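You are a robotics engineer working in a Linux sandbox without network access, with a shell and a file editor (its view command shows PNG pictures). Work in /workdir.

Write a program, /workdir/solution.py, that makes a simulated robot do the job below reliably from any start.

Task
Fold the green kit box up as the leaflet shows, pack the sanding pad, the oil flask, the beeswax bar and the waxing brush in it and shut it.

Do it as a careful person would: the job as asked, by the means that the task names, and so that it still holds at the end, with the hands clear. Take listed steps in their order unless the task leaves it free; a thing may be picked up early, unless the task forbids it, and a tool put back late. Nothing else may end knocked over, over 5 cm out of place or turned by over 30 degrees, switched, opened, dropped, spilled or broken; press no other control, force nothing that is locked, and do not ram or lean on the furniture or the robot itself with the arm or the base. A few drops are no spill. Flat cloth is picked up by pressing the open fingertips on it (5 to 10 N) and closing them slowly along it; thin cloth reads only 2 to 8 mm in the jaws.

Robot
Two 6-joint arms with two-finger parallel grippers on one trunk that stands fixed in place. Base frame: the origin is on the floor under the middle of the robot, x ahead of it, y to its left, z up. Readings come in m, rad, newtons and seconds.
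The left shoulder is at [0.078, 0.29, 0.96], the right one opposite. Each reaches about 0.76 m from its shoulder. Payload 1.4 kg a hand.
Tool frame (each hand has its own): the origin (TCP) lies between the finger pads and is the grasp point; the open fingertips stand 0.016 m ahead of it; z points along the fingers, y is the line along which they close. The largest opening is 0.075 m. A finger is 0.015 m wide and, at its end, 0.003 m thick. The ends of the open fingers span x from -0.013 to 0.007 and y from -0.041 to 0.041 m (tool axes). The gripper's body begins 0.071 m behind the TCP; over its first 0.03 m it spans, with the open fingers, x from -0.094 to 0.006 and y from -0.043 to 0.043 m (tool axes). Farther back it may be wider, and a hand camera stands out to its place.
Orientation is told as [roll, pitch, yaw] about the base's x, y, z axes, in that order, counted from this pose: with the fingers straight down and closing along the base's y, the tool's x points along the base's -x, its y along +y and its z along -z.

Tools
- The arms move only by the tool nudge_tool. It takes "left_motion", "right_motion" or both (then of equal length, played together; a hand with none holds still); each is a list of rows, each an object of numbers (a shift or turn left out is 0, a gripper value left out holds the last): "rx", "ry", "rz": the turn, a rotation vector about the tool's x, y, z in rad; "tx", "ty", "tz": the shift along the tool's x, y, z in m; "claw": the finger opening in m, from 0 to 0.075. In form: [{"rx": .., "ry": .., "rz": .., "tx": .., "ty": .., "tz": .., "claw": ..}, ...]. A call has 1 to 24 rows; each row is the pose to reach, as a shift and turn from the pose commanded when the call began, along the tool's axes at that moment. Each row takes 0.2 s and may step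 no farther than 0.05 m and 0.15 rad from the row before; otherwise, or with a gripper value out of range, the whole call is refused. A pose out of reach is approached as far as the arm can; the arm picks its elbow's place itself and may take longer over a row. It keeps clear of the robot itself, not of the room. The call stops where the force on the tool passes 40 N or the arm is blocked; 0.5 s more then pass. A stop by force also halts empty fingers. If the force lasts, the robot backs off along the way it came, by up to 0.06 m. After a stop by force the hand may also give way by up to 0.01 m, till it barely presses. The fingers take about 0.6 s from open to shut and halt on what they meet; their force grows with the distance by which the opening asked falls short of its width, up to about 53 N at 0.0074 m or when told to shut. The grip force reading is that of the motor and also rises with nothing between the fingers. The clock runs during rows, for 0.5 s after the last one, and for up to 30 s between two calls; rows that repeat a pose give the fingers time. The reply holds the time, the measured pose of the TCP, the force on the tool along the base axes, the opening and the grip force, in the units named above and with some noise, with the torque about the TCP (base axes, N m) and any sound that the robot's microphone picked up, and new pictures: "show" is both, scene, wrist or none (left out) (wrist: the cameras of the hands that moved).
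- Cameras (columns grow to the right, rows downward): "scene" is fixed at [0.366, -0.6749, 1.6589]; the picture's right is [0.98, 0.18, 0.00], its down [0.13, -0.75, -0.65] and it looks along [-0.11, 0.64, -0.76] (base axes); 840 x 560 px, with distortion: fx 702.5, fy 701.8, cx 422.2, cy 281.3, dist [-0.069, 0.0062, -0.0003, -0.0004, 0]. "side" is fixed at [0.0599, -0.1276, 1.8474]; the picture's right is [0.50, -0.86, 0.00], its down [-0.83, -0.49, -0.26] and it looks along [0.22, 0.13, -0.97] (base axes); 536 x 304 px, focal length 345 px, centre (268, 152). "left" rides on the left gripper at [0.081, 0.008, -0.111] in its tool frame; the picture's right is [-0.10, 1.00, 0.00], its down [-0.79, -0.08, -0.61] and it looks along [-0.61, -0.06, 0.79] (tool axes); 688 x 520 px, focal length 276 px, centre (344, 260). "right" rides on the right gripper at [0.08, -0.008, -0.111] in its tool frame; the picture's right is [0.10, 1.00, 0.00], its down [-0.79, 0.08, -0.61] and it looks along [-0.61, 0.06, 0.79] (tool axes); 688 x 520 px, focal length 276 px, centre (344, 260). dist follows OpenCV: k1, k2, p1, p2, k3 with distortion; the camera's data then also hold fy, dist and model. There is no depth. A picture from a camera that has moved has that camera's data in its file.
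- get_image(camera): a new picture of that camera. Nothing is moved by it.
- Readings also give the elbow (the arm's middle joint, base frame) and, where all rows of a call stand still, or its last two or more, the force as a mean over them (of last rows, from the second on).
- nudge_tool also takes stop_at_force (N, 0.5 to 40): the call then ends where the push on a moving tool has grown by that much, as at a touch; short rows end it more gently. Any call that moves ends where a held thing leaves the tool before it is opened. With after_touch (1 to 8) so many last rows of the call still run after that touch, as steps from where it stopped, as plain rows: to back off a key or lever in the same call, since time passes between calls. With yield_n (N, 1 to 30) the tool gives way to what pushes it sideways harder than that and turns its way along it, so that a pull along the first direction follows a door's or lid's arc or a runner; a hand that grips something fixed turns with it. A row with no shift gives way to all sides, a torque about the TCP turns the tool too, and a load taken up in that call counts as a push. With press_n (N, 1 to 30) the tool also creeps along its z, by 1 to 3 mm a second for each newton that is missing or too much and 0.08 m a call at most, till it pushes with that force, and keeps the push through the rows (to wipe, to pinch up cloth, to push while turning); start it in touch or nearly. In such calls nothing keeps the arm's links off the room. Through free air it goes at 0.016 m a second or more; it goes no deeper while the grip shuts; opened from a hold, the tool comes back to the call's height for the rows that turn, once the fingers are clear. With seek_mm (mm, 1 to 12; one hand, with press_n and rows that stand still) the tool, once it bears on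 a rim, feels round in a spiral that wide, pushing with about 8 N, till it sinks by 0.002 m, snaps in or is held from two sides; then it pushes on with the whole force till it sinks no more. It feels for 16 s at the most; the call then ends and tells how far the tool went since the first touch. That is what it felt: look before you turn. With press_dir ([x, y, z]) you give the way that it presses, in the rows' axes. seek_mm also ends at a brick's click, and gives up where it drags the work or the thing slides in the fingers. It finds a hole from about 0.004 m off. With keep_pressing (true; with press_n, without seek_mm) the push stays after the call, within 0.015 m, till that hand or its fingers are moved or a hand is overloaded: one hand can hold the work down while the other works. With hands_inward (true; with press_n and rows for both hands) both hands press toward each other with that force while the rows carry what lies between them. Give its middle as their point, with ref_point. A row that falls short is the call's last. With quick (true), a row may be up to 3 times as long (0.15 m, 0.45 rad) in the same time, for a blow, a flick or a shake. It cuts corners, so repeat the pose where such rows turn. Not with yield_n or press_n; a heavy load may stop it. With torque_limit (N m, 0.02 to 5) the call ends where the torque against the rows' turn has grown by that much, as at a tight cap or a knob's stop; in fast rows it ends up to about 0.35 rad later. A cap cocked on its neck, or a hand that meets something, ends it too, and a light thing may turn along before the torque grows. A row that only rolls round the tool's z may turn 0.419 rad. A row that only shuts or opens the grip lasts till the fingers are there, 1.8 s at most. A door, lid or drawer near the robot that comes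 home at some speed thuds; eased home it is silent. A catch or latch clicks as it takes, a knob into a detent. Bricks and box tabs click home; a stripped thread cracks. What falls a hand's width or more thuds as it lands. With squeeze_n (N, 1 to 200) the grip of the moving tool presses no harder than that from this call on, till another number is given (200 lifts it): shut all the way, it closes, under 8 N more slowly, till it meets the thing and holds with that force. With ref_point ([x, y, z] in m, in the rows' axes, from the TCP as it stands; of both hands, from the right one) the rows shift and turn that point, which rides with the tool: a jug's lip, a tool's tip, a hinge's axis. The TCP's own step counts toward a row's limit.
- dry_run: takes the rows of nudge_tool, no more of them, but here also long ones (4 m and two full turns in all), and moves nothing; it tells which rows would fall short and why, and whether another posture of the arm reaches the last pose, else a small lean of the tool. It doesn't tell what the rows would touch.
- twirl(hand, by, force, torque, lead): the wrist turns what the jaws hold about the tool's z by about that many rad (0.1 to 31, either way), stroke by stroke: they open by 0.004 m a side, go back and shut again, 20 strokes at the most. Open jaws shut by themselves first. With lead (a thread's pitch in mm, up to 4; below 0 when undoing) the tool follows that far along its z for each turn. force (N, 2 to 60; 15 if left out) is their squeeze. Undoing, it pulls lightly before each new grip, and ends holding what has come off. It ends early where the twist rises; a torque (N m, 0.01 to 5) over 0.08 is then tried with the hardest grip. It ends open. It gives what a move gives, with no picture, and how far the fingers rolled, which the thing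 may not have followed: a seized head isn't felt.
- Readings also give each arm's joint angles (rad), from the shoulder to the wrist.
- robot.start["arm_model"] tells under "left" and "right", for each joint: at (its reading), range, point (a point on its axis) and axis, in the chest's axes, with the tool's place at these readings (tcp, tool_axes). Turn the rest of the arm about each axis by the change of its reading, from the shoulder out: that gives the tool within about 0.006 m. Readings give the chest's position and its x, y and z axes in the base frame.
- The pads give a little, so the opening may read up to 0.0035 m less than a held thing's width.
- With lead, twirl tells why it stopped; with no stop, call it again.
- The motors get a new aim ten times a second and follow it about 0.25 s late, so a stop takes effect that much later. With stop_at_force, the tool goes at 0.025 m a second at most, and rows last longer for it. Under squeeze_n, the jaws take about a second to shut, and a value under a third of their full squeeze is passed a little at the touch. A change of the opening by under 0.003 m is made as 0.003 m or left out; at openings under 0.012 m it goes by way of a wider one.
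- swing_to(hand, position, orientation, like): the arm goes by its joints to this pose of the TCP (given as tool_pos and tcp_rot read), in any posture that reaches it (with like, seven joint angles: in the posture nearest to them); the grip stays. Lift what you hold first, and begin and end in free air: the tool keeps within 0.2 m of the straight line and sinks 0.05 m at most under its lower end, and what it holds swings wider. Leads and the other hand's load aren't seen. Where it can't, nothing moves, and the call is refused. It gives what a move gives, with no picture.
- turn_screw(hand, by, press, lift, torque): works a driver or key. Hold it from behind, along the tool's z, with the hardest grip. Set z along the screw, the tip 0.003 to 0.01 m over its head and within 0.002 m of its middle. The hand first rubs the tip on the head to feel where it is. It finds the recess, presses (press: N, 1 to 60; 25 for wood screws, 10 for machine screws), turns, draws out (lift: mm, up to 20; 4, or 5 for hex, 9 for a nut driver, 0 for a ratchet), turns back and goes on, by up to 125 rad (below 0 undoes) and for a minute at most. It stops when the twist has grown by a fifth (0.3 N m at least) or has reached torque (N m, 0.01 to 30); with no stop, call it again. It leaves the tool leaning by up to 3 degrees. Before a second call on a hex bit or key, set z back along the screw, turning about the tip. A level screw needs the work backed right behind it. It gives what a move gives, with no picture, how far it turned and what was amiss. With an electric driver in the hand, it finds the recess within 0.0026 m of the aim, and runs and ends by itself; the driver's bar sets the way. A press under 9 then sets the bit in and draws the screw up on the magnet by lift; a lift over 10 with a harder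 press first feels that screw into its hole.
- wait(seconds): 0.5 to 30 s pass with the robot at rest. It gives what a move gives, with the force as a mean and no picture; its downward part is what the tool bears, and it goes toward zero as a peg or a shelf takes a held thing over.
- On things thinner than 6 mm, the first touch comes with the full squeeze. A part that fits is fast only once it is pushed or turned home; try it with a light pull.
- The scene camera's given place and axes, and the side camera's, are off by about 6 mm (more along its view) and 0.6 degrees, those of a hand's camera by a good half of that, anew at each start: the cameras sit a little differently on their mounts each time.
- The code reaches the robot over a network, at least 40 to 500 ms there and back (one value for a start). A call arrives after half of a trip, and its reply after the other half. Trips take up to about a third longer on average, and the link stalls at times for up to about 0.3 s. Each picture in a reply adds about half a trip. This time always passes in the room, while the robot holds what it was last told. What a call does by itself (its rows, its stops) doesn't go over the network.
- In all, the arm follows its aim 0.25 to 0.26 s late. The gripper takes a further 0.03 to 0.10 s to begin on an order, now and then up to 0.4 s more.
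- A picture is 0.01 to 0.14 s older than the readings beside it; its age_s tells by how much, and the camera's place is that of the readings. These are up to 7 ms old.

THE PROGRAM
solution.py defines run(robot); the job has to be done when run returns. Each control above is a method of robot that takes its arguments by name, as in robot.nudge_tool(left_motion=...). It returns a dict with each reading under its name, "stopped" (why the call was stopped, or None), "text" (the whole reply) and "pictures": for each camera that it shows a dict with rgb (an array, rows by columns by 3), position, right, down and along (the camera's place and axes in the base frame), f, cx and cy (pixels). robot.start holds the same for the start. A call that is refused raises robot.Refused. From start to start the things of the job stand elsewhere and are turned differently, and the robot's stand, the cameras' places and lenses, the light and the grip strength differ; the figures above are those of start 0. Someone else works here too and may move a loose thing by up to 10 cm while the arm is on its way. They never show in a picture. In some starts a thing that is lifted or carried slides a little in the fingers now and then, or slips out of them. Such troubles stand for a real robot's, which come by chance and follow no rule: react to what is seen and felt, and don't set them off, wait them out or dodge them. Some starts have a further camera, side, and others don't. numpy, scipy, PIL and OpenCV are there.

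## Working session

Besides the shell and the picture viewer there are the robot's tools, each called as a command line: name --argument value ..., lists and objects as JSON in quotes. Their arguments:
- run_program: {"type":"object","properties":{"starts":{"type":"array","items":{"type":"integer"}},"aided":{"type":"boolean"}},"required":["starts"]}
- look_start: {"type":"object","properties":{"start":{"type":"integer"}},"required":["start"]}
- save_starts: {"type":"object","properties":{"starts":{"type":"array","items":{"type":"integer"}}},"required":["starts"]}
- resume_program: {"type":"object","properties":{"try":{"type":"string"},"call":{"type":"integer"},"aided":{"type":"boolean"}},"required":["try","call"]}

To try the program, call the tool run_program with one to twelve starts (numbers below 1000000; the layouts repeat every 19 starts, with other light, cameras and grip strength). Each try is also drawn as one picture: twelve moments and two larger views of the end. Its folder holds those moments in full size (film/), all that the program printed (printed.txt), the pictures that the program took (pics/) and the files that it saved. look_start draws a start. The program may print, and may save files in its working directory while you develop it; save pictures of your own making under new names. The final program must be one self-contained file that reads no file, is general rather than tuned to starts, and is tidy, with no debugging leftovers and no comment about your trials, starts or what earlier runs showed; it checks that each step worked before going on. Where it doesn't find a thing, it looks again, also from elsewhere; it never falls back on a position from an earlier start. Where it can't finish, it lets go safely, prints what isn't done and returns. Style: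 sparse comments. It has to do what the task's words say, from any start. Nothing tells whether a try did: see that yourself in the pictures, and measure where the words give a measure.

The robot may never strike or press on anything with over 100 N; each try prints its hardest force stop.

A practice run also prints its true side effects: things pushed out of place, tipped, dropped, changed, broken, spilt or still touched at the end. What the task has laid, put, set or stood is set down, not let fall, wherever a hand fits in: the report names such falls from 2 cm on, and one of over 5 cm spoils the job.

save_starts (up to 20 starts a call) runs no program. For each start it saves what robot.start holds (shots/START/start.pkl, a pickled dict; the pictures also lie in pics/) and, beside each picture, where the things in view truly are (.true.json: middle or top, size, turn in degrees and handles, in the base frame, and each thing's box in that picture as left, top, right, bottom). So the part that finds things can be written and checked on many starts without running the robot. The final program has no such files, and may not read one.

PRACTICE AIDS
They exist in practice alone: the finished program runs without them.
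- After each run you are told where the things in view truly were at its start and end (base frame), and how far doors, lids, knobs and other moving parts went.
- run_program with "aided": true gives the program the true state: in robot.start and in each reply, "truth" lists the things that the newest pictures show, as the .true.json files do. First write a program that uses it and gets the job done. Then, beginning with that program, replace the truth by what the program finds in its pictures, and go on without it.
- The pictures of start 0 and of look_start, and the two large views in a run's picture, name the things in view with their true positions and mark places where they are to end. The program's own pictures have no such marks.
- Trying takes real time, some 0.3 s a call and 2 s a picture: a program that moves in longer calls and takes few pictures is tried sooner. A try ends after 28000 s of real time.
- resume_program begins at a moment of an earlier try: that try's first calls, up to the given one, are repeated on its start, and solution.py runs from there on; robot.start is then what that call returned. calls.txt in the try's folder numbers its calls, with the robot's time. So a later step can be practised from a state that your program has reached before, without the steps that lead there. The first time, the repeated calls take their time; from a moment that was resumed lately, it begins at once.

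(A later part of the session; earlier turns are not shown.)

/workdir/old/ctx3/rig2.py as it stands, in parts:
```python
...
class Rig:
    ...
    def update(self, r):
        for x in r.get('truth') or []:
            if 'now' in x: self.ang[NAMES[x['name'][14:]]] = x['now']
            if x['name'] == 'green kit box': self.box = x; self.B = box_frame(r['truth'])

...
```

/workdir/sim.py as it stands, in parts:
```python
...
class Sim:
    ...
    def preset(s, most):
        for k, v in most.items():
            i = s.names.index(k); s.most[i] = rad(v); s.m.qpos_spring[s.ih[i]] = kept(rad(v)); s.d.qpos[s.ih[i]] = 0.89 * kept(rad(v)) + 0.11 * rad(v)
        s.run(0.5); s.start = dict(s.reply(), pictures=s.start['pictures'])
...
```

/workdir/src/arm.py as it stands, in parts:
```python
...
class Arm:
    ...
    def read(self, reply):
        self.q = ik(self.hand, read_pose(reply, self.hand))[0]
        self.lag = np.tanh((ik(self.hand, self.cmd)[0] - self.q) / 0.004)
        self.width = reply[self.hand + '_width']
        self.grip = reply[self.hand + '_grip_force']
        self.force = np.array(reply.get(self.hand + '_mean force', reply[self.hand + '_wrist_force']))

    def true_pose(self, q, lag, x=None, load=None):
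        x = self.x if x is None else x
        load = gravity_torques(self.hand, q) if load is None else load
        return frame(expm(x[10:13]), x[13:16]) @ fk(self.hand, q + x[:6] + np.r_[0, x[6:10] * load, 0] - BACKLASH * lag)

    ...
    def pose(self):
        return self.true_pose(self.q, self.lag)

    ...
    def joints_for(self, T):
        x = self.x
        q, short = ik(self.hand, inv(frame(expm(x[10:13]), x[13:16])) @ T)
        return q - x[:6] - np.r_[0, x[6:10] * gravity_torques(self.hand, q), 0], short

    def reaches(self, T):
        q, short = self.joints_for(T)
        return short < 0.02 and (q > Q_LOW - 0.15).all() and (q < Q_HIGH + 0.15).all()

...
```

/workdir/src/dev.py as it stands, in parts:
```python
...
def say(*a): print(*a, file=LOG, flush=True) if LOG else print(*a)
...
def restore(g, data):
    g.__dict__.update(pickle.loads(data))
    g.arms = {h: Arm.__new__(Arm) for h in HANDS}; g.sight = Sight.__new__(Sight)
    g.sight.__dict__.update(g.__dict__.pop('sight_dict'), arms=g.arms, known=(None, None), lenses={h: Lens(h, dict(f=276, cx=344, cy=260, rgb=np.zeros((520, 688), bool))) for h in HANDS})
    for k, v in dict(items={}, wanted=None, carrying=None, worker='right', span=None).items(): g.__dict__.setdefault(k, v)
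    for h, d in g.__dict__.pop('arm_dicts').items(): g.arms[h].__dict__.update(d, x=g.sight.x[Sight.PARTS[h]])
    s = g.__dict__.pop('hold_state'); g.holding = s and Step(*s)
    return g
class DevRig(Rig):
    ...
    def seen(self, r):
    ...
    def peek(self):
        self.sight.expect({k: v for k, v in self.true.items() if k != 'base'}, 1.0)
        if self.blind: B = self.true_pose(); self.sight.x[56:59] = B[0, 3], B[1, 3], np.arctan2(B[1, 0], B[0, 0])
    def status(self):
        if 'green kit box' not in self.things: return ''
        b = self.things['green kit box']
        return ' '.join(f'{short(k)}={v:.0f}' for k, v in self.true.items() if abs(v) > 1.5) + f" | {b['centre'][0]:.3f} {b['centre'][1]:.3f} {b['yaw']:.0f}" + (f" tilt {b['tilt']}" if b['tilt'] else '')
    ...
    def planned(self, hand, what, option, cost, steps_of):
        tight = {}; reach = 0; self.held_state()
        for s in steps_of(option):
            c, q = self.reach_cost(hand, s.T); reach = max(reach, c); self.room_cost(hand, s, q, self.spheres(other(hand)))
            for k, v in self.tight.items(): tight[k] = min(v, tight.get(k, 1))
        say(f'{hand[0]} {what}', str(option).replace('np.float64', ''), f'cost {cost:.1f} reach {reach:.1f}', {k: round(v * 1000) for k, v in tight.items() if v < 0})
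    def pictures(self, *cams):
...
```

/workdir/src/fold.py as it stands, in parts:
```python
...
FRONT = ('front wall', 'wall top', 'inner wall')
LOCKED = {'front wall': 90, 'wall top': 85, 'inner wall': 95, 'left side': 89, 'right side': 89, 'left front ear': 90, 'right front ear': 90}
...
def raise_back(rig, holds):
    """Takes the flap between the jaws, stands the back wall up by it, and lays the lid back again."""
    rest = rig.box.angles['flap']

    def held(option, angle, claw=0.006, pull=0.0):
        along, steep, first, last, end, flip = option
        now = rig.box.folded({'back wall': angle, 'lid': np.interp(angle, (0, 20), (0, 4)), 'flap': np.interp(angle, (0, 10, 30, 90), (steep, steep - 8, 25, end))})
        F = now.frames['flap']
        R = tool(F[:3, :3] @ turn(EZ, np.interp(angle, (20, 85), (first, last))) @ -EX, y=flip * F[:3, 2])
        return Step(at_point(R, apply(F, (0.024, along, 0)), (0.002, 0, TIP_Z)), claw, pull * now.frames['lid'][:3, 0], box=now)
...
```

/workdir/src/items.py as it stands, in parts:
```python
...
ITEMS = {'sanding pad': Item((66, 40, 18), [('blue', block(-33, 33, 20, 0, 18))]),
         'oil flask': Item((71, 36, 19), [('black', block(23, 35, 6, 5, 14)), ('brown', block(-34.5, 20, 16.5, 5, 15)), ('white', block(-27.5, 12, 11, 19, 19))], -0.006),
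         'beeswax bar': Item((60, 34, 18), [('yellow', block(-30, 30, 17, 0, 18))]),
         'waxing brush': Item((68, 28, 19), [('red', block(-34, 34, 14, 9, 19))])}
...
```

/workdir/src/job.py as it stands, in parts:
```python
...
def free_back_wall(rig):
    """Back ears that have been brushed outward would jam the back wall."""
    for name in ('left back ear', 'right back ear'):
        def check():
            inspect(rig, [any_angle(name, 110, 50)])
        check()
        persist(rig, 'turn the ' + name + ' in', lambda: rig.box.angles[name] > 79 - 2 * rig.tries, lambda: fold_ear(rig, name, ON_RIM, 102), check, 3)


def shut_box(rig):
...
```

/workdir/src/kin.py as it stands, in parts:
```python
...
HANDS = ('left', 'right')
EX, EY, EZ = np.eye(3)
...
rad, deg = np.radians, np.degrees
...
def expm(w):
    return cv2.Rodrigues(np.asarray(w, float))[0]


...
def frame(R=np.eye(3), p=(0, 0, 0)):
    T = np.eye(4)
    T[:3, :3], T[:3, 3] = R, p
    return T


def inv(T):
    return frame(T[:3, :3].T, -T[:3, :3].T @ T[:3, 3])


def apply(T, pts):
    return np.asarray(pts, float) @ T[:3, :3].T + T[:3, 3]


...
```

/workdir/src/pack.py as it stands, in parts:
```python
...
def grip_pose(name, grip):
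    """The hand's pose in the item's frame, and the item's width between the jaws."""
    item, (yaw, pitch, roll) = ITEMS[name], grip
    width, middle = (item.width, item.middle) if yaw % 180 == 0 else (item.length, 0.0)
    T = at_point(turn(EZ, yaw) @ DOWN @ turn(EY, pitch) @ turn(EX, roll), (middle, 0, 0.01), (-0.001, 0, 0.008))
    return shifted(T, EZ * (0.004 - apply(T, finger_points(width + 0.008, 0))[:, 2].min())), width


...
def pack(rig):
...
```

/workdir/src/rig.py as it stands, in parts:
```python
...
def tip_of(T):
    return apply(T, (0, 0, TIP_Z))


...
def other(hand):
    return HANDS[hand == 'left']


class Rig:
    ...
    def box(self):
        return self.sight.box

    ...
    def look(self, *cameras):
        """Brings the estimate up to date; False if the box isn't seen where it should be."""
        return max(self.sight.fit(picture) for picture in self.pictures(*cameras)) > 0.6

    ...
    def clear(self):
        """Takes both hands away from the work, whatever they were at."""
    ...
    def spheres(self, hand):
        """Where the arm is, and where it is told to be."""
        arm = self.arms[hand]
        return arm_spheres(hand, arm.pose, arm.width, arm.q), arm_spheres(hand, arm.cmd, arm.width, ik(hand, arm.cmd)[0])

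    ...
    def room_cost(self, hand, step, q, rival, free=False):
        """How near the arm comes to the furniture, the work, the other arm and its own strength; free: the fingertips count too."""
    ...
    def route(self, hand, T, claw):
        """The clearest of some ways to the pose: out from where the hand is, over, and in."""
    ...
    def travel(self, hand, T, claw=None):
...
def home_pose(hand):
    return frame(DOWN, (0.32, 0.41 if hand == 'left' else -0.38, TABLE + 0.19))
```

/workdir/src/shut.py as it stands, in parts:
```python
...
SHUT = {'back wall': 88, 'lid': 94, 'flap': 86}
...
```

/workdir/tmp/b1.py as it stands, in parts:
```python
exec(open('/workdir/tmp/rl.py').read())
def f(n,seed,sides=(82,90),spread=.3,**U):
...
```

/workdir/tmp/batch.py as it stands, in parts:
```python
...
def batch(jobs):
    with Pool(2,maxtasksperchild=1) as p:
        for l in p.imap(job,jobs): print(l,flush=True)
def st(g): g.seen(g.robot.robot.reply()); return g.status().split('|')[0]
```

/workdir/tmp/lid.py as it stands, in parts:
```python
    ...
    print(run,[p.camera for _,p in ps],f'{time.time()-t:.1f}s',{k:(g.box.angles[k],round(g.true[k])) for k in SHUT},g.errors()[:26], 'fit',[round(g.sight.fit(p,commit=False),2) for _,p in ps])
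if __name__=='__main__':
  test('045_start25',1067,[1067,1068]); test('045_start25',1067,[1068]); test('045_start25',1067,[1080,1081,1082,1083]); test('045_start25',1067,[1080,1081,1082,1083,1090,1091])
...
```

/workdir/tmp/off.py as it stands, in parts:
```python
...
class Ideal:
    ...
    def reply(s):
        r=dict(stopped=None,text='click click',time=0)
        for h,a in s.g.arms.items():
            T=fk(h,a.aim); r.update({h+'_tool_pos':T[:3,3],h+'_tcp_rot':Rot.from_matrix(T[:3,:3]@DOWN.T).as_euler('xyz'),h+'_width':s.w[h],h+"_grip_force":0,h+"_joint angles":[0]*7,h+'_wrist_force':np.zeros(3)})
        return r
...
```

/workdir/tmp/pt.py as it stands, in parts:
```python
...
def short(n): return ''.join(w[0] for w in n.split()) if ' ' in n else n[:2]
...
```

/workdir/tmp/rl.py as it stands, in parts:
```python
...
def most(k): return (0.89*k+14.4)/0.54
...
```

```bash
cd /workdir; cat tmp/batch.py; ls -t tmp/*.py | head -30 | tr '\n' ' '; grep -n "def \|^class " sim.py; grep -l "pack(" tmp/*.py
```

```text
exec(open('/workdir/tmp/lab.py').read())
from multiprocessing import Pool
def job(a):
    global LOG,RNG
    np.set_printoptions(precision=1, suppress=True, linewidth=170)
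    tag,f,n,seed,kw=a; LOG=open(f'/workdir/tmp/b_{tag}_{seed}.txt','w'); RNG=np.random.default_rng(seed); NOISE['shift']=0.0012
    try: out=f(n,seed,**kw)
    except Trouble as e: out='TROUBLE '+str(e)[:30]
    return f'{tag} n{n} s{seed} {out}'
def batch(jobs):
    with Pool(2,maxtasksperchild=1) as p:
        for l in p.imap(job,jobs): print(l,flush=True)
def st(g): g.seen(g.robot.robot.reply()); return g.status().split('|')[0]
tmp/cover.py tmp/bp2.py tmp/lid.py tmp/show.py tmp/pt.py tmp/pb.py tmp/e3.py tmp/e2.py tmp/pc.py tmp/iv2.py tmp/iv.py tmp/t1.py tmp/miss.py tmp/pics.py tmp/off.py tmp/e1.py tmp/bp.py tmp/b1.py tmp/rl.py tmp/rf.py tmp/pk.py tmp/b2.py tmp/cover2.py tmp/lf.py tmp/lab.py tmp/e.py tmp/it5.py tmp/it4.py tmp/it3.py tmp/t.py 6:def rect(x0, x1, y0, y1): return [(x0, y0), (x1, y0), (x1, y1), (x0, y1)]
7:def mir(p, s): return [(s * x, y) for x, y in p]
25:def kept(th): return (np.maximum(0.56 * (th - rad(12)), 0.65 * th - rad(14.4)) - 0.11 * th) / 0.89
26:def layout(n):
33:def build(n, P):
35:    def mesh(v): meshes.append(f'<mesh name="m{len(meshes)}" vertex="{F(v)}"/>'); return f'type="mesh" mesh="m{len(meshes) - 1}"'
36:    def panel(name):
78:class Sim:
80:    def __init__(s, n, **P):
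97:    def preset(s, most):
101:    def __getstate__(s): return s.__dict__
102:    def run(s, T):
124:    def pose(s, name): b = s.d.body(name); return frame(b.xmat.reshape(3, 3), b.xpos)
125:    def reply(s):
136:    def nudge_tool(s, left_motion=None, right_motion=None, squeeze_n=None, **kw):
152:    def wait(s, seconds): s.run(seconds); return s.reply()
153:    def get_image(s, camera): s.frames.append(s.shot()); return dict(s.reply(), pictures={camera: {}})
154:    def shot(s):
157:    def solids(s):
170:    def draw(s, frames, views=((-60, 30),), size=300, span=0.42, centre=(0, -0.03, 0.06), cols=6, out='/workdir/tmp/a.png'):
tmp/e3.py
```

```bash
cd /workdir; cat tmp/lab.py; cat tmp/pk.py | head -30; sed -n 76,101p sim.py; sed -n 125,152p sim.py
```

```text
import sys,time,os; sys.path.insert(0,'/workdir'); os.chdir('/workdir/tmp')
import sim
for f in 'kin arm box geo eye items rig survey fold place pack shut job dev'.split():
    if os.path.exists(f'/workdir/src/{f}.py'): exec(compile(open(f'/workdir/src/{f}.py').read(), f, 'exec'))
BACKLASH*=0; PRIOR_MEAN[6:10]=0; DevRig.blind=True
NOISE=dict(shift=0.0); RNG=np.random.default_rng(0)
def _look(g,*c):
    g.seen(g.robot.robot.reply()); B=g.true_pose(); g.sight.x[56:59]=B[0,3],B[1,3],np.arctan2(B[1,0],B[0,0])
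    g.sight.x[56:58]+=RNG.normal(0,NOISE['shift'],2); return True
def inspect(g,choices,*a): g.seen(g.robot.robot.reply()); g.peek(); say('=>',g.calls,g.status())
DevRig.look=_look; DevRig.snap=lambda g,*c:None; DevRig.mark=lambda g,n:say('MARK',n,g.status())
def _swing(s,hand,**k): s.cmd[hand]=read_pose({hand+'_tool_pos':k['position'],hand+'_tcp_rot':k['orientation']},hand); s.aim[hand]=ik(hand,s.cmd[hand])[0]; s.run(0.5); return s.reply()
sim.Sim.swing_to=_swing
def begin(n, most={}, **P):
    r=sim.Sim(n, **P); r.preset(most); g=DevRig(r); g.peek(); g.leaflet=frame(turn(EY,33),(sim.EDGE[n]+0.37,0.05,TABLE))
    for h in HANDS: g.travel(h,home_pose(h))
    return r,g
def save(r,g,name): pickle.dump((r,dump(g)),open(f'st_{name}.pkl','wb'))
def load(name):
    r,d=pickle.load(open(f'st_{name}.pkl','rb')); r.touch={}; r.frames=[]; r.start=r.reply()
    return r,DevRig(r,base64.b64encode(zlib.compress(d)))
def touches(r):
    print(sorted({(a.split('_')[0] if 'finger' not in a or a.split('_')[1] in ('16',) else a, b) for a,b in r.touch if not a.endswith('_16')}))
EARS={'left side':150,'right side':150,'left front ear':170,'right front ear':170}
import re,sys,glob,collections
K={'inner wall':('wt','iw'),'left side':('ls',),'right side':('rs',),'flap':('fl',),'left wing':('lw',),'right wing':('rw',)}
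out=collections.defaultdict(list)
for d in sorted(sum((glob.glob(f'/workdir/runs/{a}*') for a in sys.argv[1:]),[])):
    L=open(d+'/log.txt').read().split('\n'); 
    for i,l in enumerate(L):
        m=re.match(r'([lr]) lift the (.*?) \(\((.*?)\)',l)
        if not m: continue
        blk=[]
        for x in L[i+1:]:
            blk.append(x)
            if x.startswith('=>') or x.startswith('SETBACK'): break
        ang=lambda s: sum(int(v) for k in K[m[2]] for v in re.findall(rf'\b{k}=(-?\d+)',s.split('||')[0]))
        tr=[x for x in blk if re.match(r'   \d+ ',x)]
        ws=[re.search(r'w (\d+)',x)[1] for x in tr[3:]]
        out[m[2]].append(f"{d.split('start')[1]}{m[1]}({m[3].replace(' ','')}) {ang(tr[0]) if tr else ''}:{'/'.join(str(ang(x)) for x in tr[4:])} w{'/'.join(ws)} -> {'SB' if blk[-1].startswith('SETB') else ang(blk[-1])}")
for k,v in out.items(): print(k); print('\n'.join('  '+' | '.join(v[i:i+3]) for i in range(0,len(v),3)))
    return mujoco.MjModel.from_xml_string(xml)

class Sim:
    class Refused(Exception): pass
    def __init__(s, n, **P):
        s.P = P = dict(dict(card=0.5, table=0.55, finger=0.8, My=1.3, k=6, top=178, noslip=2, ratio=0.56, seed=0, spread=0.25, strength={}), **P)
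        s.m = m = build(n, P); s.d = d = mujoco.MjData(m)
        st = pickle.load(open(f'/workdir/shots/{n}/start.pkl', 'rb'))
        s.iq = {h: [m.joint(f'{h}{j}').qposadr[0] for j in range(6)] for h in HANDS}
        s.ig = {h: [m.joint(f'{h}f{j}').qposadr[0] for j in (1, -1)] for h in HANDS}
        s.names = list(PAN)[1:]; s.ih = np.array([m.joint(k).qposadr[0] for k in s.names])
        s.jh = [m.joint(k).id for k in s.names]; s.most = np.zeros(len(s.jh)); s.My = np.array([PAN[k][4] for k in s.names]) / 1000 * P['My']
        s.My *= np.random.default_rng(P['seed']).uniform(1 - P['spread'], 1 + P['spread'], len(s.My))
        for k, v in P['strength'].items(): s.My[s.names.index(k)] = PAN[k][4] / 1000 * P['My'] * v
        m.dof_frictionloss[m.jnt_dofadr[s.jh]] = 0.11 * s.My; s.My *= 0.89
        m.dof_solimp[m.jnt_dofadr[s.jh], :2] = 0.9999; m.dof_solref[m.jnt_dofadr[s.jh]] = 0.004, 1
        s.cmd, s.aim, s.now, s.claw, s.squeeze, s.grip = {}, {}, {}, {}, {}, {}
        for h in HANDS:
            s.cmd[h] = read_pose(st, h); s.aim[h] = ik(h, s.cmd[h])[0]; s.now[h] = s.aim[h].copy(); d.qpos[s.iq[h]] = s.aim[h]; d.qpos[s.ig[h]] = 0.0375; s.claw[h] = 0.075; s.squeeze[h] = 53
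        s.touch = {}; s.frames = []; s.film = 0; s.latched = False; s.calls = 0
        s.run(0.1); s.start = dict(s.reply(), pictures=st['pictures'])
    def preset(s, most):
        for k, v in most.items():
            i = s.names.index(k); s.most[i] = rad(v); s.m.qpos_spring[s.ih[i]] = kept(rad(v)); s.d.qpos[s.ih[i]] = 0.89 * kept(rad(v)) + 0.11 * rad(v)
        s.run(0.5); s.start = dict(s.reply(), pictures=s.start['pictures'])
    def __getstate__(s): return s.__dict__
    def reply(s):
        r = dict(time=round(s.d.time, 2), stopped=None, text='sound: click' if getattr(s, 'clicked', 0) else '', pictures={}); s.clicked = False
        for h in HANDS:
            q = s.d.qpos[s.iq[h]]; T = fk(h, q); W = np.linalg.solve(jacobian(h, q).T, -K * (s.now[h] - q))
            r.update({h + '_tool_pos': T[:3, 3], h + '_tcp_rot': Rot.from_matrix(T[:3, :3] @ DOWN.T).as_euler('xyz'), h + '_wrist_force': W[:3], h + '_torque': W[3:],
                      h + '_width': 2 * s.d.qpos[s.ig[h][0]], h + '_grip_force': round(max(0, -s.grip[h]), 1), h + '_joint angles': [0] * 7})
        B = s.pose('base')
        r['truth'] = [dict(name='green kit box', centre=B[:3, 3].round(4).tolist(), yaw=deg(np.arctan2(B[1, 0], B[0, 0])) + 180, tilt=round(deg(np.arccos(min(1, B[2, 2])))))]
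        r['truth'] += [dict(name='green kit box ' + k, now=deg(a)) for k, a in zip(s.names, s.d.qpos[s.ih])]
        for k in ITEMS: T = s.pose(k); r['truth'].append(dict(name=k, centre=T[:3, 3].round(4).tolist(), yaw=deg(np.arctan2(T[1, 0], T[0, 0]))))
        return r
    def nudge_tool(s, left_motion=None, right_motion=None, squeeze_n=None, **kw):
        rows = {h: v for h, v in zip(HANDS, (left_motion, right_motion)) if v}; base = dict(s.cmd); s.calls += 1
        for h in rows:
            if squeeze_n: s.squeeze[h] = min(squeeze_n, 53)
        for i in range(len(next(iter(rows.values())))):
            prev = dict(s.aim); new = {}
            for h, v in rows.items():
                r = v[i]; s.cmd[h] = base[h] @ frame(expm([r.get('r' + c, 0) for c in 'xyz']), [r.get('t' + c, 0) for c in 'xyz'])
                new[h] = ik(h, s.cmd[h])[0]; s.claw[h] = r.get('claw', s.claw[h])
            for t in (.25, .5, .75, 1):
                for h in new: s.aim[h] = prev[h] + (new[h] - prev[h]) * t
                s.run(0.05)
        s.run(0.5); r = s.reply(); s.run(0.2)
        for h in rows:
            if np.linalg.norm(r[h + '_wrist_force']) > 38: s.forced = True
        return r
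    def wait(s, seconds): s.run(seconds); return s.reply()
```

```bash
cd /workdir; cat > tmp/b3.py <<'E'
exec(open('/workdir/tmp/rl.py').read())
def _true(g,k):
    g.seen(g.robot.robot.reply()); T=g.robot.robot.pose(k); yaw=np.arctan2(T[1,0],T[0,0])
    return frame(expm(EZ*yaw),(T[0,3]+RNG.normal(0,.001),T[1,3]+RNG.normal(0,.001),T[2,3]-0.009))
def see_items(g,hand,names,*a):
    f={k:_true(g,k) for k in names}; g.items.update(f); return f
def find_items(g,names): see_items(g,'left',names)
def look_past(g,name,hand,grip,backward):
    g.look(); F=g.arms[hand].pose@inv(grip_pose(name,grip)[0]); return (inv(F)@g.robot.robot.pose(name))[0,3]
def see_lid(g): g.clear(); g.look(); g.peek(); say('=>',g.status())
def packer(n,seed,shut=True):
    c=restore(DevRig.__new__(DevRig),open(f'/workdir/tmp/cov_{n}_folded.pkl','rb').read())
    r=sim.Sim(n,seed=seed); P=c.box.pose; a=np.arctan2(P[1,0],P[0,0])
    r.d.qpos[:7]=np.r_[P[:2,3],.7415,np.cos(a/2),0,0,np.sin(a/2)]
    for k in ITEMS: i=r.m.jnt_qposadr[r.m.body(k).jntadr[0]]; r.d.qpos[i:i+2]=c.items[k][:2,3]
    r.preset({k:most(v) for k,v in {**LOCKED,'left back ear':83,'right back ear':83,'left wing':88,'right wing':88,'flap':52}.items()}|{'back wall':40})
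    g=DevRig(r); g.verbose=False; g.peek(); g.leaflet=c.leaflet; g.span=c.span; find_items(g,ITEMS)
    for h in HANDS: g.travel(h,home_pose(h))
    r.touch={}; s0=st(g); B0=g.true_pose(); pack(g); s1=st(g)
    t=sorted({f"{a.split('_')[0].replace('finger','f')}-{short(b) if ' ' in b else b}" for a,b in r.touch if not any(k in b for k in ITEMS)})
    moved=np.linalg.norm(g.true_pose()[:2,3]-B0[:2,3])*1000
    out=f"moved {moved:.0f} {' '.join(re.findall(r'(?:bw|[lr]be|fl|[lr]w)=[-0-9]+',s1))} touch {t} "+str([(apply(inv(g.true_pose()),r.pose(k)[:3,3])*1000).round().astype(int).tolist() for k in ITEMS]).replace(' ','')
    if shut:
        g.verbose=True; shut_box(g); out+=' SHUT '+' '.join(re.findall(r'(?:bw|li|fl)=[-0-9]+',st(g)))+f' tries {g.tries}'
    return out
if __name__=='__main__':
    batch([('pk',packer,int(n),int(n),{}) for n in sys.argv[1:]])
E
export OMP_NUM_THREADS=1 OPENBLAS_NUM_THREADS=1; time timeout 560 python3 tmp/b3.py 18 6 8 4 2>&1 | tail -20
```

```text
                    ~~~~^^^^^^^^^^^^^^^
  File "<string>", line 7, in job
  File "/workdir/tmp/b3.py", line 16, in packer
    r.preset({k:most(v) for k,v in {**LOCKED,'left back ear':83,'right back ear':83,'left wing':88,'right wing':88,'flap':52}.items()}|{'back wall':40})
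    ~~~~~~~~^^^^^^^^^^^^^^^^^^^^^^^^^^^^^^^^^^^^^^^^^^^^^^^^^^^^^^^^^^^^^^^^^^^^^^^^^^^^^^^^^^^^^^^^^^^^^^^^^^^^^^^^^^^^^^^^^^^^^^^^^^^^^^^^^^^^^^^^^^^^
  File "/workdir/sim.py", line 99, in preset
    i = s.names.index(k); s.most[i] = rad(v); s.m.qpos_spring[s.ih[i]] = kept(rad(v)); s.d.qpos[s.ih[i]] = 0.89 * kept(rad(v)) + 0.11 * rad(v)
ValueError: 'left wing' is not in list
"""

The above exception was the direct cause of the following exception:

Traceback (most recent call last):
  File "/workdir/tmp/b3.py", line 27, in <module>
    batch([('pk',packer,int(n),int(n),{}) for n in sys.argv[1:]])
    ~~~~~^^^^^^^^^^^^^^^^^^^^^^^^^^^^^^^^^^^^^^^^^^^^^^^^^^^^^^^^
  File "<string>", line 12, in batch
ValueError: 'left wing' is not in list
real	0m3.079s
user	0m1.431s
sys	0m0.237s
```

```bash
cd /workdir; sed -i "s/'left wing':88,'right wing':88,'flap':52/'left lid wing':88,'right lid wing':88,'lid flap':52/" tmp/b3.py; export OMP_NUM_THREADS=1 OPENBLAS_NUM_THREADS=1; time timeout 560 python3 tmp/b3.py 18 6 8 4 2>&1 | tail -12 | cut -c1-400
```

```text
pk n18 s18 TROUBLE could not shut the lid
pk n6 s6 TROUBLE could not pack the sanding pad
pk n8 s8 TROUBLE could not pack the sanding pad
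real	9m20.063s
user	13m57.437s
sys	0m0.541s
```

```bash
cd /workdir; f() { sed -E 's/[lr](s|fe|w)=(8.|9.) //g; s/ +/ /g; s/\[ /[/g; s/np.float64//g; s/load \[[^]]*\] //' $1; }; f tmp/b_pk_18.txt | grep -v "^ [0-9]* [lr] " | cut -c1-150 | head -34; f tmp/b_pk_6.txt | cut -c1-150 | head -24
```

```text
r carry beeswax bar (0, -12, 0) [-40. -31.] (0, 0) cost 0.9
 grip 34 20.0
r carry sanding pad (0, -12, 0) [-40. 22.] (0, 13) cost 1.3
 grip 39 20.0
r carry waxing brush (180, -12, -10) [40. 22.] (180, 13) cost 4.0
 grip 29 20.0
r carry oil flask (0, -22, 0) [40. -31.] (0, 13) cost 3.0
 grip 35 20.0
SETBACK the oil flask does not go down
SETBACK the oil flask does not go down
SETBACK the oil flask does not go down
SETBACK the oil flask does not go down
SETBACK could not set the oil flask down
 SWING right None
r carry oil flask (0, -22, 0) [40. -31.] (0, 13) cost 3.7
 grip 36 20.0
=> 153 fw=91 wt=71 iw=194 bw=10 fl=52 lbe=91 rbe=89 | 0.368 0.150 177 tilt 1
=> 154 fw=91 wt=71 iw=194 bw=10 fl=52 lbe=91 rbe=89 | 0.368 0.150 177 tilt 1
 holder left tip err [-1.1 -0.3 0.8] F [1.6 -0.4 19.8]
r shut the lid ((-0.025, 50, -15, 180, 45, 0), ('wall top', (0.0035, -0.04), 127, 38, 270)) cost 7.2 reach 0.0 {'box': 0}
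l tuck (0, 35, 0, 0) cost 0.0
SETBACK the right hand did not go where it was told
 SWING right None
 SWING left None
 SWING left None
 SWING right None
=> fw=91 wt=73 iw=193 bw=6 li=-3 fl=45 lbe=92 rbe=89 | 0.367 0.150 177 tilt 1
=> 185 fw=91 wt=73 iw=193 bw=6 li=-3 fl=45 lbe=92 rbe=89 | 0.367 0.150 177 tilt 1
=> 186 fw=91 wt=73 iw=193 bw=6 li=-3 fl=45 lbe=92 rbe=89 | 0.367 0.150 177 tilt 1
 holder left tip err [-1.2 -0.9 1. ] F [0.6 0.6 20.6]
r shut the lid ((-0.025, 50, -15, 180, 45, 0), ('wall top', (0.0035, 0), 126, 46, 270)) cost 7.7 reach 0.0 {'box': -1}
l tuck (0, 35, 0, 270) cost 0.0
SETBACK the right hand did not go where it was told
 SWING right None
r carry oil flask (0, -30, 0) [-40. -31.] (0, 0) cost 4.2
 grip 36 20.0
l carry beeswax bar (0, -22, -10) [40. 22.] (0, 0) cost 3.3
 grip 35 20.0
l carry waxing brush (0, -12, 10) [40. -31.] (0, 0) cost 3.6
 grip 29 20.0
r carry sanding pad (0, -30, -10) [-40. 22.] (0, 13) cost 6.3
 grip 41 20.0
 TRAVEL right cost 10363
SETBACK a pose is out of reach
 TRAVEL right cost 8213
SETBACK the sanding pad does not go down
SETBACK the sanding pad does not go down
SETBACK the sanding pad does not go down
SETBACK could not set the sanding pad down
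 SWING right None
l draw waxing brush (-40, 0, 45, 90, 0.011) cost 7.1
SETBACK a pose is out of reach
 SWING left None
l draw beeswax bar (0, 0, 20, 225, 0.011) cost 0.3
SETBACK a pose is out of reach
 SWING left None
l draw oil flask (0, 0, 20, 180, 0.011) cost 0.6
SETBACK a pose is out of reach
```

```bash
cd /workdir; sed -n 102,124p sim.py; sed -n 36,75p sim.py | cut -c1-220
```

```text
    def run(s, T):
        m, d = s.m, s.d
        for _ in range(int(round(T / 0.01))):
            for i, h in enumerate(HANDS):
                s.now[h] += (s.aim[h] - s.now[h]) * 0.1; d.ctrl[7 * i:7 * i + 6] = s.now[h]
                s.grip[h] = np.clip((s.claw[h] - 2 * d.qpos[s.ig[h][0]] - (0.008 if s.claw[h] == 0 else 0)) * 7200, -s.squeeze[h], 30); d.ctrl[7 * i + 6] = 2 * s.grip[h]
            mujoco.mj_step(m, d, 5)
            th = d.qpos[s.ih]; r = m.qpos_spring[s.ih]
            s.most = np.maximum(s.most, th); m.jnt_stiffness[s.jh] = s.My / np.maximum(rad(12), s.most - kept(s.most))
            m.qpos_spring[s.ih] = r + 0.05 * (np.clip(r, np.minimum(kept(th), th - rad(12)), th + rad(18) + 0.4 * np.maximum(-th - rad(15), 0)) - r)
            if not s.latched:
                k = s.names.index('inner wall'); b = inv(s.pose('base')) @ s.pose('inner wall')
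                p = apply(b, [0, 0.187, 0])
                if p[1] > 0.0655 and p[2] < 0.004 and th[k] > 1.2:
                    s.latched = True; s.clicked = True
                    for n in ('front wall', 'wall top', 'inner wall'): m.jnt_range[m.joint(n).id] = rad([88.5, 91.5])
            if int(round(d.time * 100)) % 10 == 0:
                for c in d.contact:
                    a, b = m.geom(c.geom1).name, m.geom(c.geom2).name
                    for x, y in ((a, b), (b, a)):
                        if x.split()[0] in HANDS and x not in PAN: s.touch[x.replace('finger-1', 'finger').replace('finger1', 'finger'), y] = d.time
            if s.film and int(round(d.time * 100)) % s.film == 0: s.frames.append(s.shot())
    def pose(s, name): b = s.d.body(name); return frame(b.xmat.reshape(3, 3), b.xpos)
    def panel(name):
        par, piv, ax, out, L = PAN[name]
        area = cv2.contourArea(np.array(out, 'f4')) * 1e-6
        if len(out) == 4 and out[0][0] == out[3][0] and out[1][0] == out[2][0]:
            o = np.array(out) / 1000; g = f'type="box" pos="{F(o.mean(0))} 0" size="{F(np.ptp(o, axis=0) / 2)} 0.0015"'
        else: g = mesh([(x / 1000, y / 1000, z) for x, y in out for z in (-.0015, .0015)])
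        s = f'<geom name="{name}" {g} mass="{area * 0.55}" friction="{P["card"]}" contype="1" conaffinity="7"/>'
        s += ''.join(f'<body name="{k}"><joint name="{k}" pos="{v[1][0] / 1000} {v[1][1] / 1000} 0" axis="{F(v[2])}" stiffness="{P["k"] * v[4] / 1000}" damping="{0.02 * v[4] / 1000}" armature="2e-5" range="-60 {P["top"]}
        return s
    b = D['green kit box']
    w = f'<body name="base" pos="{b["centre"][0]} {b["centre"][1]} 0.7415" euler="0 0 {b["yaw"] + 180}"><freejoint/>{panel("base")}</body>'
    for k, v in ITEMS.items():
        x = D.get(k)
        w += f'<body name="{k}" pos="{F(x["centre"][:2])} {0.74 + v[2] / 2000}" euler="0 0 {x["yaw"]}"><freejoint/><geom name="{k}" type="box" size="{F(np.array(v) / 2000)}" mass="0.035" friction="0.5" contype="1" conaff
    act = eq = ''
    for i, h in enumerate(HANDS):
        c = f'contype="{2 << i}" conaffinity="{1 + (4 >> i)}" friction="{P["finger"]}"'
        J = lambda j, ax: f'<joint name="{h}{j}" axis="{ax}" armature="0.03" damping="{K[j] / 14}" frictionloss="{FR[j]}" solimpfriction="0.9999 0.9999 0.001" solreffriction="0.004 1" range="{deg(Q_LOW[j]) - 3} {deg(Q_HI
        fing = ''
        for s in (1, -1):
            fing += f'<body name="{h}f{s}" gravcomp="1"><joint name="{h}f{s}" type="slide" axis="0 {s} 0" range="0 0.0375" armature="1" damping="300"/>'
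            for A, B in zip(PROFILE[:-1], PROFILE[1:]):
                fing += f'<geom name="{h} finger{s}_{A[0]}" {mesh([(x / 1000, s * y / 1000, z / 1000) for z, bk, t in (A, B) for x in (7, bk) for y in (0, t)])} mass="0.02" {c}/>'
            fing += '</body>'
        fe = FORE * np.array([-np.sin(FORE_BEND), 0, np.cos(FORE_BEND)])
        w += f'''<body pos="{F(BASES[h])}" gravcomp="1">{J(0, "0 0 1")}<geom size=".04" mass=".2" contype="0" conaffinity="0"/>
<body pos="0.02 0 0" gravcomp="1">{J(1, "0 1 0")}<geom name="{h} upper" type="capsule" fromto="0 0 0 0 0 {UPPER}" size=".035" mass="1.4" {c}/>
<body pos="0 0 {UPPER}" gravcomp="1">{J(2, "0 1 0")}<geom name="{h} fore" type="capsule" fromto="0 0 0 {F(fe)}" size=".035" mass="1" {c}/>
<body pos="{F(fe)}" gravcomp="1">{J(3, "0 1 0")}<geom name="{h} wrist" size=".042" mass=".45" {c}/><geom name="{h} motor" type="cylinder" fromto="-0.085 0 {WRIST} -0.035 0 {WRIST}" size=".032" mass=".3" {c}/>
<body pos="0 0 {WRIST}" gravcomp="1">{J(4, "1 0 0")}<geom size=".03" mass=".3" contype="0" conaffinity="0"/>
<body gravcomp="1">{J(5, "0 0 1")}<geom name="{h} tube" type="cylinder" fromto="0 0 -0.03 0 0 0.066" size=".029" mass=".4" {c}/>
<body name="{h}" pos="{F(TOOL_OFFSET)}" gravcomp="1"><geom name="{h} body" type="box" pos="-0.044 0 -0.086" size=".05 .043 .015" mass=".2" {c}/>
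<geom name="{h} stalk" type="box" pos="0.03 0 -0.123" size=".045 .006 .006" mass=".01" {c}/><geom name="{h} camera" type="box" pos="0.087 0 -0.12" euler="0 -38 0" size=".013 .021 .012" mass=".03" {c}/>{fing}</body></body
        act += ''.join(f'<position joint="{h}{j}" kp="{K[j]}"/>' for j in range(6)) + f'<motor joint="{h}f1"/>'
        eq += f'<joint joint1="{h}f1" joint2="{h}f-1" solref="0.004 1" solimp="0.99 0.999 0.001"/>'
    xe = EDGE[n]; ex = ''.join(f'<exclude body1="base" body2="{k}"/>' for k in PAN if 'ear' in k)
    xml = f'''<mujoco><option timestep="0.002" integrator="implicitfast" cone="elliptic" impratio="20" noslip_iterations="{P["noslip"]}"><flag multiccd="enable"/></option>
<default><geom solref="0.005 1" solimp="0.97 0.995 0.001"/></default><asset>{"".join(meshes)}</asset>
<worldbody><geom name="table" type="box" pos="{xe + .3} 0.2 0.72" size=".3 .7 .02" friction="{P["table"]}" contype="1" conaffinity="7"/>
<geom name="leaflet" type="box" pos="{xe + .37 + .085} 0.05 0.87" euler="0 33 0" size=".002 .21 .155" contype="1" conaffinity="7"/>{w}</worldbody><actuator>{act}</actuator><equality>{eq}</equality><contact>{ex}</contact>
```

```bash
cd /workdir; python3 - <<'E'
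import sys; sys.path.insert(0,'tmp'); from ed import *
cut('tmp/b3.py',"    r.preset({k:most","    g=DevRig(r)",'''    for k,v in {**LOCKED,'wall top':89,'inner wall':91,'left back ear':84,'right back ear':84,'left lid wing':88,'right lid wing':88,'lid flap':52,'back wall':20}.items():
        i=r.names.index(k); r.most[i]=rad(min(160,most(v))); r.m.qpos_spring[r.ih[i]]=r.d.qpos[r.ih[i]]=rad(v)
    r.latched=True
    for k in FRONT: r.m.jnt_range[r.m.joint(k).id]=rad([88.5,91.5])
    r.preset({})
''')
sub('tmp/b3.py',"s0=st(g);","s0=st(g); say(s0);")
E
cat > tmp/t1.py <<'E'
exec(open('/workdir/tmp/b3.py').read().split("if __name__")[0])
_t=Rig.travel
def tr(g,h,T,claw=None):
    c,legs=g.route(h,T,claw)
    if c>100:
        a=g.arms[h]; print('BAD',c,'target',deg(a.joints_for(T)[0]),a.joints_for(T)[1],tip_of(T),'from',tip_of(a.goal))
        for i,leg in enumerate(legs):
            for s in leg:
                q,sh=a.joints_for(s.T); rc=g.room_cost(h,s,q,g.spheres(other(h)),True)
                if not a.reaches(s.T) or rc>300: print(i,deg(q),round(sh,3),(tip_of(s.T)*1000).round(),round(rc),{k:round(v*1000) for k,v in g.tight.items() if v<0})
        raise SystemExit
    _t(g,h,T,claw)
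Rig.travel=tr
print(packer(6,6,False))
E
export OMP_NUM_THREADS=1 OPENBLAS_NUM_THREADS=1; (timeout 280 python3 tmp/t1.py 2>&1 | cut -c1-200 | head -40) & time timeout 280 python3 tmp/b3.py 18 2>&1 | tail -12 | cut -c1-400; wait
```

```text
fw=90 wt=89 iw=91 bw=17 fl=52 ls=89 lw=88 lfe=90 lbe=84 rs=89 rw=88 rfe=90 rbe=84 
r carry oil flask (0, -12, -10) [-40.  22.] (0, 13) cost 7.1
  grip 37 20.0
SETBACK the oil flask has slipped out
  SWING right None
l carry beeswax bar (0, -22, -10) [40. 22.] (0, 0) cost 3.6
BAD 172.413461300223 target [-14.7  10.2 104.8  64.9  -0.  -14.7] -0.15431037988750101 [ 0.3 -0.4  0.9] from [0.2 0.2 0.8]
pk n18 s18 TROUBLE could not shut the lid
real	3m26.543s
user	3m24.312s
sys	0m0.398s
```

```bash
cd /workdir; f() { sed -E 's/fw=9. wt=8. iw=9. //; s/[lr](s|fe|w)=(8.|9.) //g; s/ +/ /g; s/\[ /[/g; s/np.float64//g; s/load \[[^]]*\] //' $1; }; f tmp/b_pk_18.txt | cut -c1-150 | head -50
```

```text
bw=17 fl=52 lbe=84 rbe=84 
r carry beeswax bar (0, -12, 0) [-40. -31.] (0, 0) cost 0.9
 grip 34 20.0
r carry sanding pad (0, 0, 0) [-40. 22.] (0, 13) cost 1.8
 grip 39 20.0
r carry waxing brush (180, -12, -10) [40. 22.] (180, 13) cost 4.0
 grip 29 20.0
r carry oil flask (0, -22, 0) [40. -31.] (0, 0) cost 2.8
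 grip 36 20.0
=> 103 bw=17 fl=52 lbe=84 rbe=84 | 0.365 0.150 180
=> 104 bw=17 fl=52 lbe=84 rbe=84 | 0.365 0.150 180
 107 l err [-0.5 0.4 -1.1] w -2/-1 g 45 bw=17 fl=52 lbe=84 rbe=84 | 0.365 0.150 180
 holder left tip err [-1.2 0.5 0.1] F [0.7 0. 19.9]
r shut the lid ((-0.025, 50, -15, 180, 45, 0), ('wall top', (0.0035, -0.04), 127, 38, 270)) cost 7.6 reach 0.0 {}
l tuck (0, 35, 0, 0) cost 0.0
 111 r err [6.5 -10.5 -5.8] w -2/-1 g 45 bw=3 fl=87 lbe=84 rbe=84 | 0.365 0.150 180
 112 r bw:55 err [4.6 13.7 27.6] w -2/0 g 45 bw=20 li=49 fl=90 lbe=84 rbe=84 | 0.364 0.152 179
 113 r bw:80 err [3.2 14.5 28.4] w 35/35 g 0 fw=90 wt=90 iw=91 li=88 fl=90 lbe=84 rbe=84 | 0.364 0.152 179
SETBACK the right hand did not go where it was told
 SWING right None
 SWING left None
 SWING left None
 SWING right None
=> fw=90 wt=90 iw=91 bw=18 li=49 fl=64 lbe=92 rbe=92 | 0.365 0.152 179
=> 132 fw=90 wt=90 iw=91 bw=18 li=49 fl=64 lbe=92 rbe=92 | 0.365 0.152 179
=> 133 fw=90 wt=90 iw=91 bw=18 li=49 fl=64 lbe=92 rbe=92 | 0.365 0.152 179
 136 l err [-0.4 -0.3 -0.6] w -2/-1 g 45 fw=90 wt=90 iw=91 bw=18 li=49 fl=64 lbe=92 rbe=92 | 0.365 0.152 179
 holder left tip err [-1.4 0.2 0.1] F [0.1 1.5 20.7]
r shut the lid ((-0.025, 50, -15, 180, 45, 0), ('wall top', (0.0035, 0), 126, 38, 270)) cost 5.6 reach 0.0 {}
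l tuck (0, 35, 0, 90) cost 0.1
 140 r err [-0.9 0. -0.1] w 13/-1 g 0 fw=90 wt=90 iw=91 bw=18 li=49 fl=64 lbe=92 rbe=92 | 0.365 0.152 179
 141 r bw:31 err [0.4 0. 0.9] w 35/35 g 0 fw=90 wt=90 iw=91 bw=24 li=58 fl=64 lbe=92 rbe=92 | 0.365 0.152 179
 142 r bw:51 err [0.6 2.4 3.8] w 70/70 g 0 fw=90 wt=90 iw=91 bw=34 li=72 fl=64 lbe=92 rbe=92 | 0.365 0.152 179
 143 r bw:71 err [0.7 -4. 6.7] w 70/70 g 0 fw=90 wt=91 iw=89 bw=47 li=74 fl=64 lbe=136 rbe=135 | 0.365 0.152 179 tilt 2
 144 r bw:84 err [0.8 -4.9 3.5] w 70/70 g 0 fw=90 wt=91 iw=89 bw=61 li=74 fl=64 lw=118 lbe=141 rw=119 rbe=139 | 0.365 0.152 179
 145 r bw:89 li:56 err [0.8 1.7 3.4] w 70/70 g 0 fw=90 wt=91 iw=89 bw=73 li=82 fl=64 lw=117 lbe=160 rw=121 rbe=157 | 0.365 0.152 179
 149 r li:67 err [0.9 2.3 4.6] w 70/70 g 0 fw=90 wt=91 iw=89 bw=73 li=82 fl=64 lw=117 lbe=160 rw=121 rbe=157 | 0.365 0.153 179
 151 l err [0.1 -0.4 0.2] w -2/0 g 45 fw=90 wt=91 iw=89 bw=73 li=82 fl=64 lw=117 lbe=160 rw=121 rbe=157 | 0.365 0.153 179
 152 l err [-0.2 0.2 -0.2] w -2/0 g 45 fw=90 wt=91 iw=89 bw=73 li=82 fl=64 lw=117 lbe=160 rw=121 rbe=157 | 0.365 0.153 179
 153 l err [0.1 0.1 -0. ] w -2/0 g 45 fw=90 wt=91 iw=89 bw=73 li=82 fl=64 lw=117 lbe=160 rw=121 rbe=157 | 0.365 0.153 179
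 154 l fl:76 err [-1.5 -1.4 -1. ] w -2/0 g 45 fw=90 wt=91 iw=89 bw=73 li=83 fl=64 lw=117 lbe=160 rw=121 rbe=158 | 0.365 0.153 179
 155 l fl:78 err [-0.9 -1. -0.5] w -2/0 g 45 fw=90 wt=91 iw=89 bw=73 li=83 fl=64 lw=117 lbe=160 rw=121 rbe=158 | 0.365 0.153 179
 156 l fl:88 err [-1.3 -2.6 0.5] w -2/0 g 45 fw=90 wt=91 iw=89 bw=73 li=83 fl=64 lw=117 lbe=160 rw=121 rbe=158 | 0.365 0.153 179
 157 l fl:97 err [-0.8 -1.4 1.2] w -2/0 g 45 fw=90 wt=91 iw=89 bw=71 li=86 fl=64 lw=117 lbe=161 rw=121 rbe=159 | 0.365 0.153 179
 158 l li:71 fl:101 err [-0.4 -2.9 1.8] w -2/0 g 45 fw=90 wt=91 iw=89 bw=68 li=91 fl=64 lw=117 lbe=163 rw=121 rbe=160 | 0.365 0.153 179
 159 l li:74 fl:100 err [-0.3 -3.2 1.7] w -2/0 g 45 fw=90 wt=91 iw=89 bw=67 li=95 fl=64 lw=114 lbe=167 rw=116 rbe=165 | 0.365 0.153 179
 160 l li:77 fl:99 err [-0.2 -0.7 0.6] w -2/0 g 45 fw=89 wt=91 iw=89 bw=66 li=98 fl=61 lw=110 lbe=170 rw=112 rbe=169 | 0.365 0.153 179
 162 r li:93 err [1.7 -15.8 14.1] w 69/70 g 0 fw=89 wt=91 iw=89 bw=54 li=113 fl=39 lw=106 lbe=174 rw=104 rbe=174 | 0.365 0.153 179
 163 r err [1.7 -16.1 15.4] w 70/70 g 0 fw=89 wt=91 iw=89 bw=53 li=113 fl=39 lw=106 lbe=174 rw=104 rbe=174 | 0.365 0.153 179
 SWING left None
```

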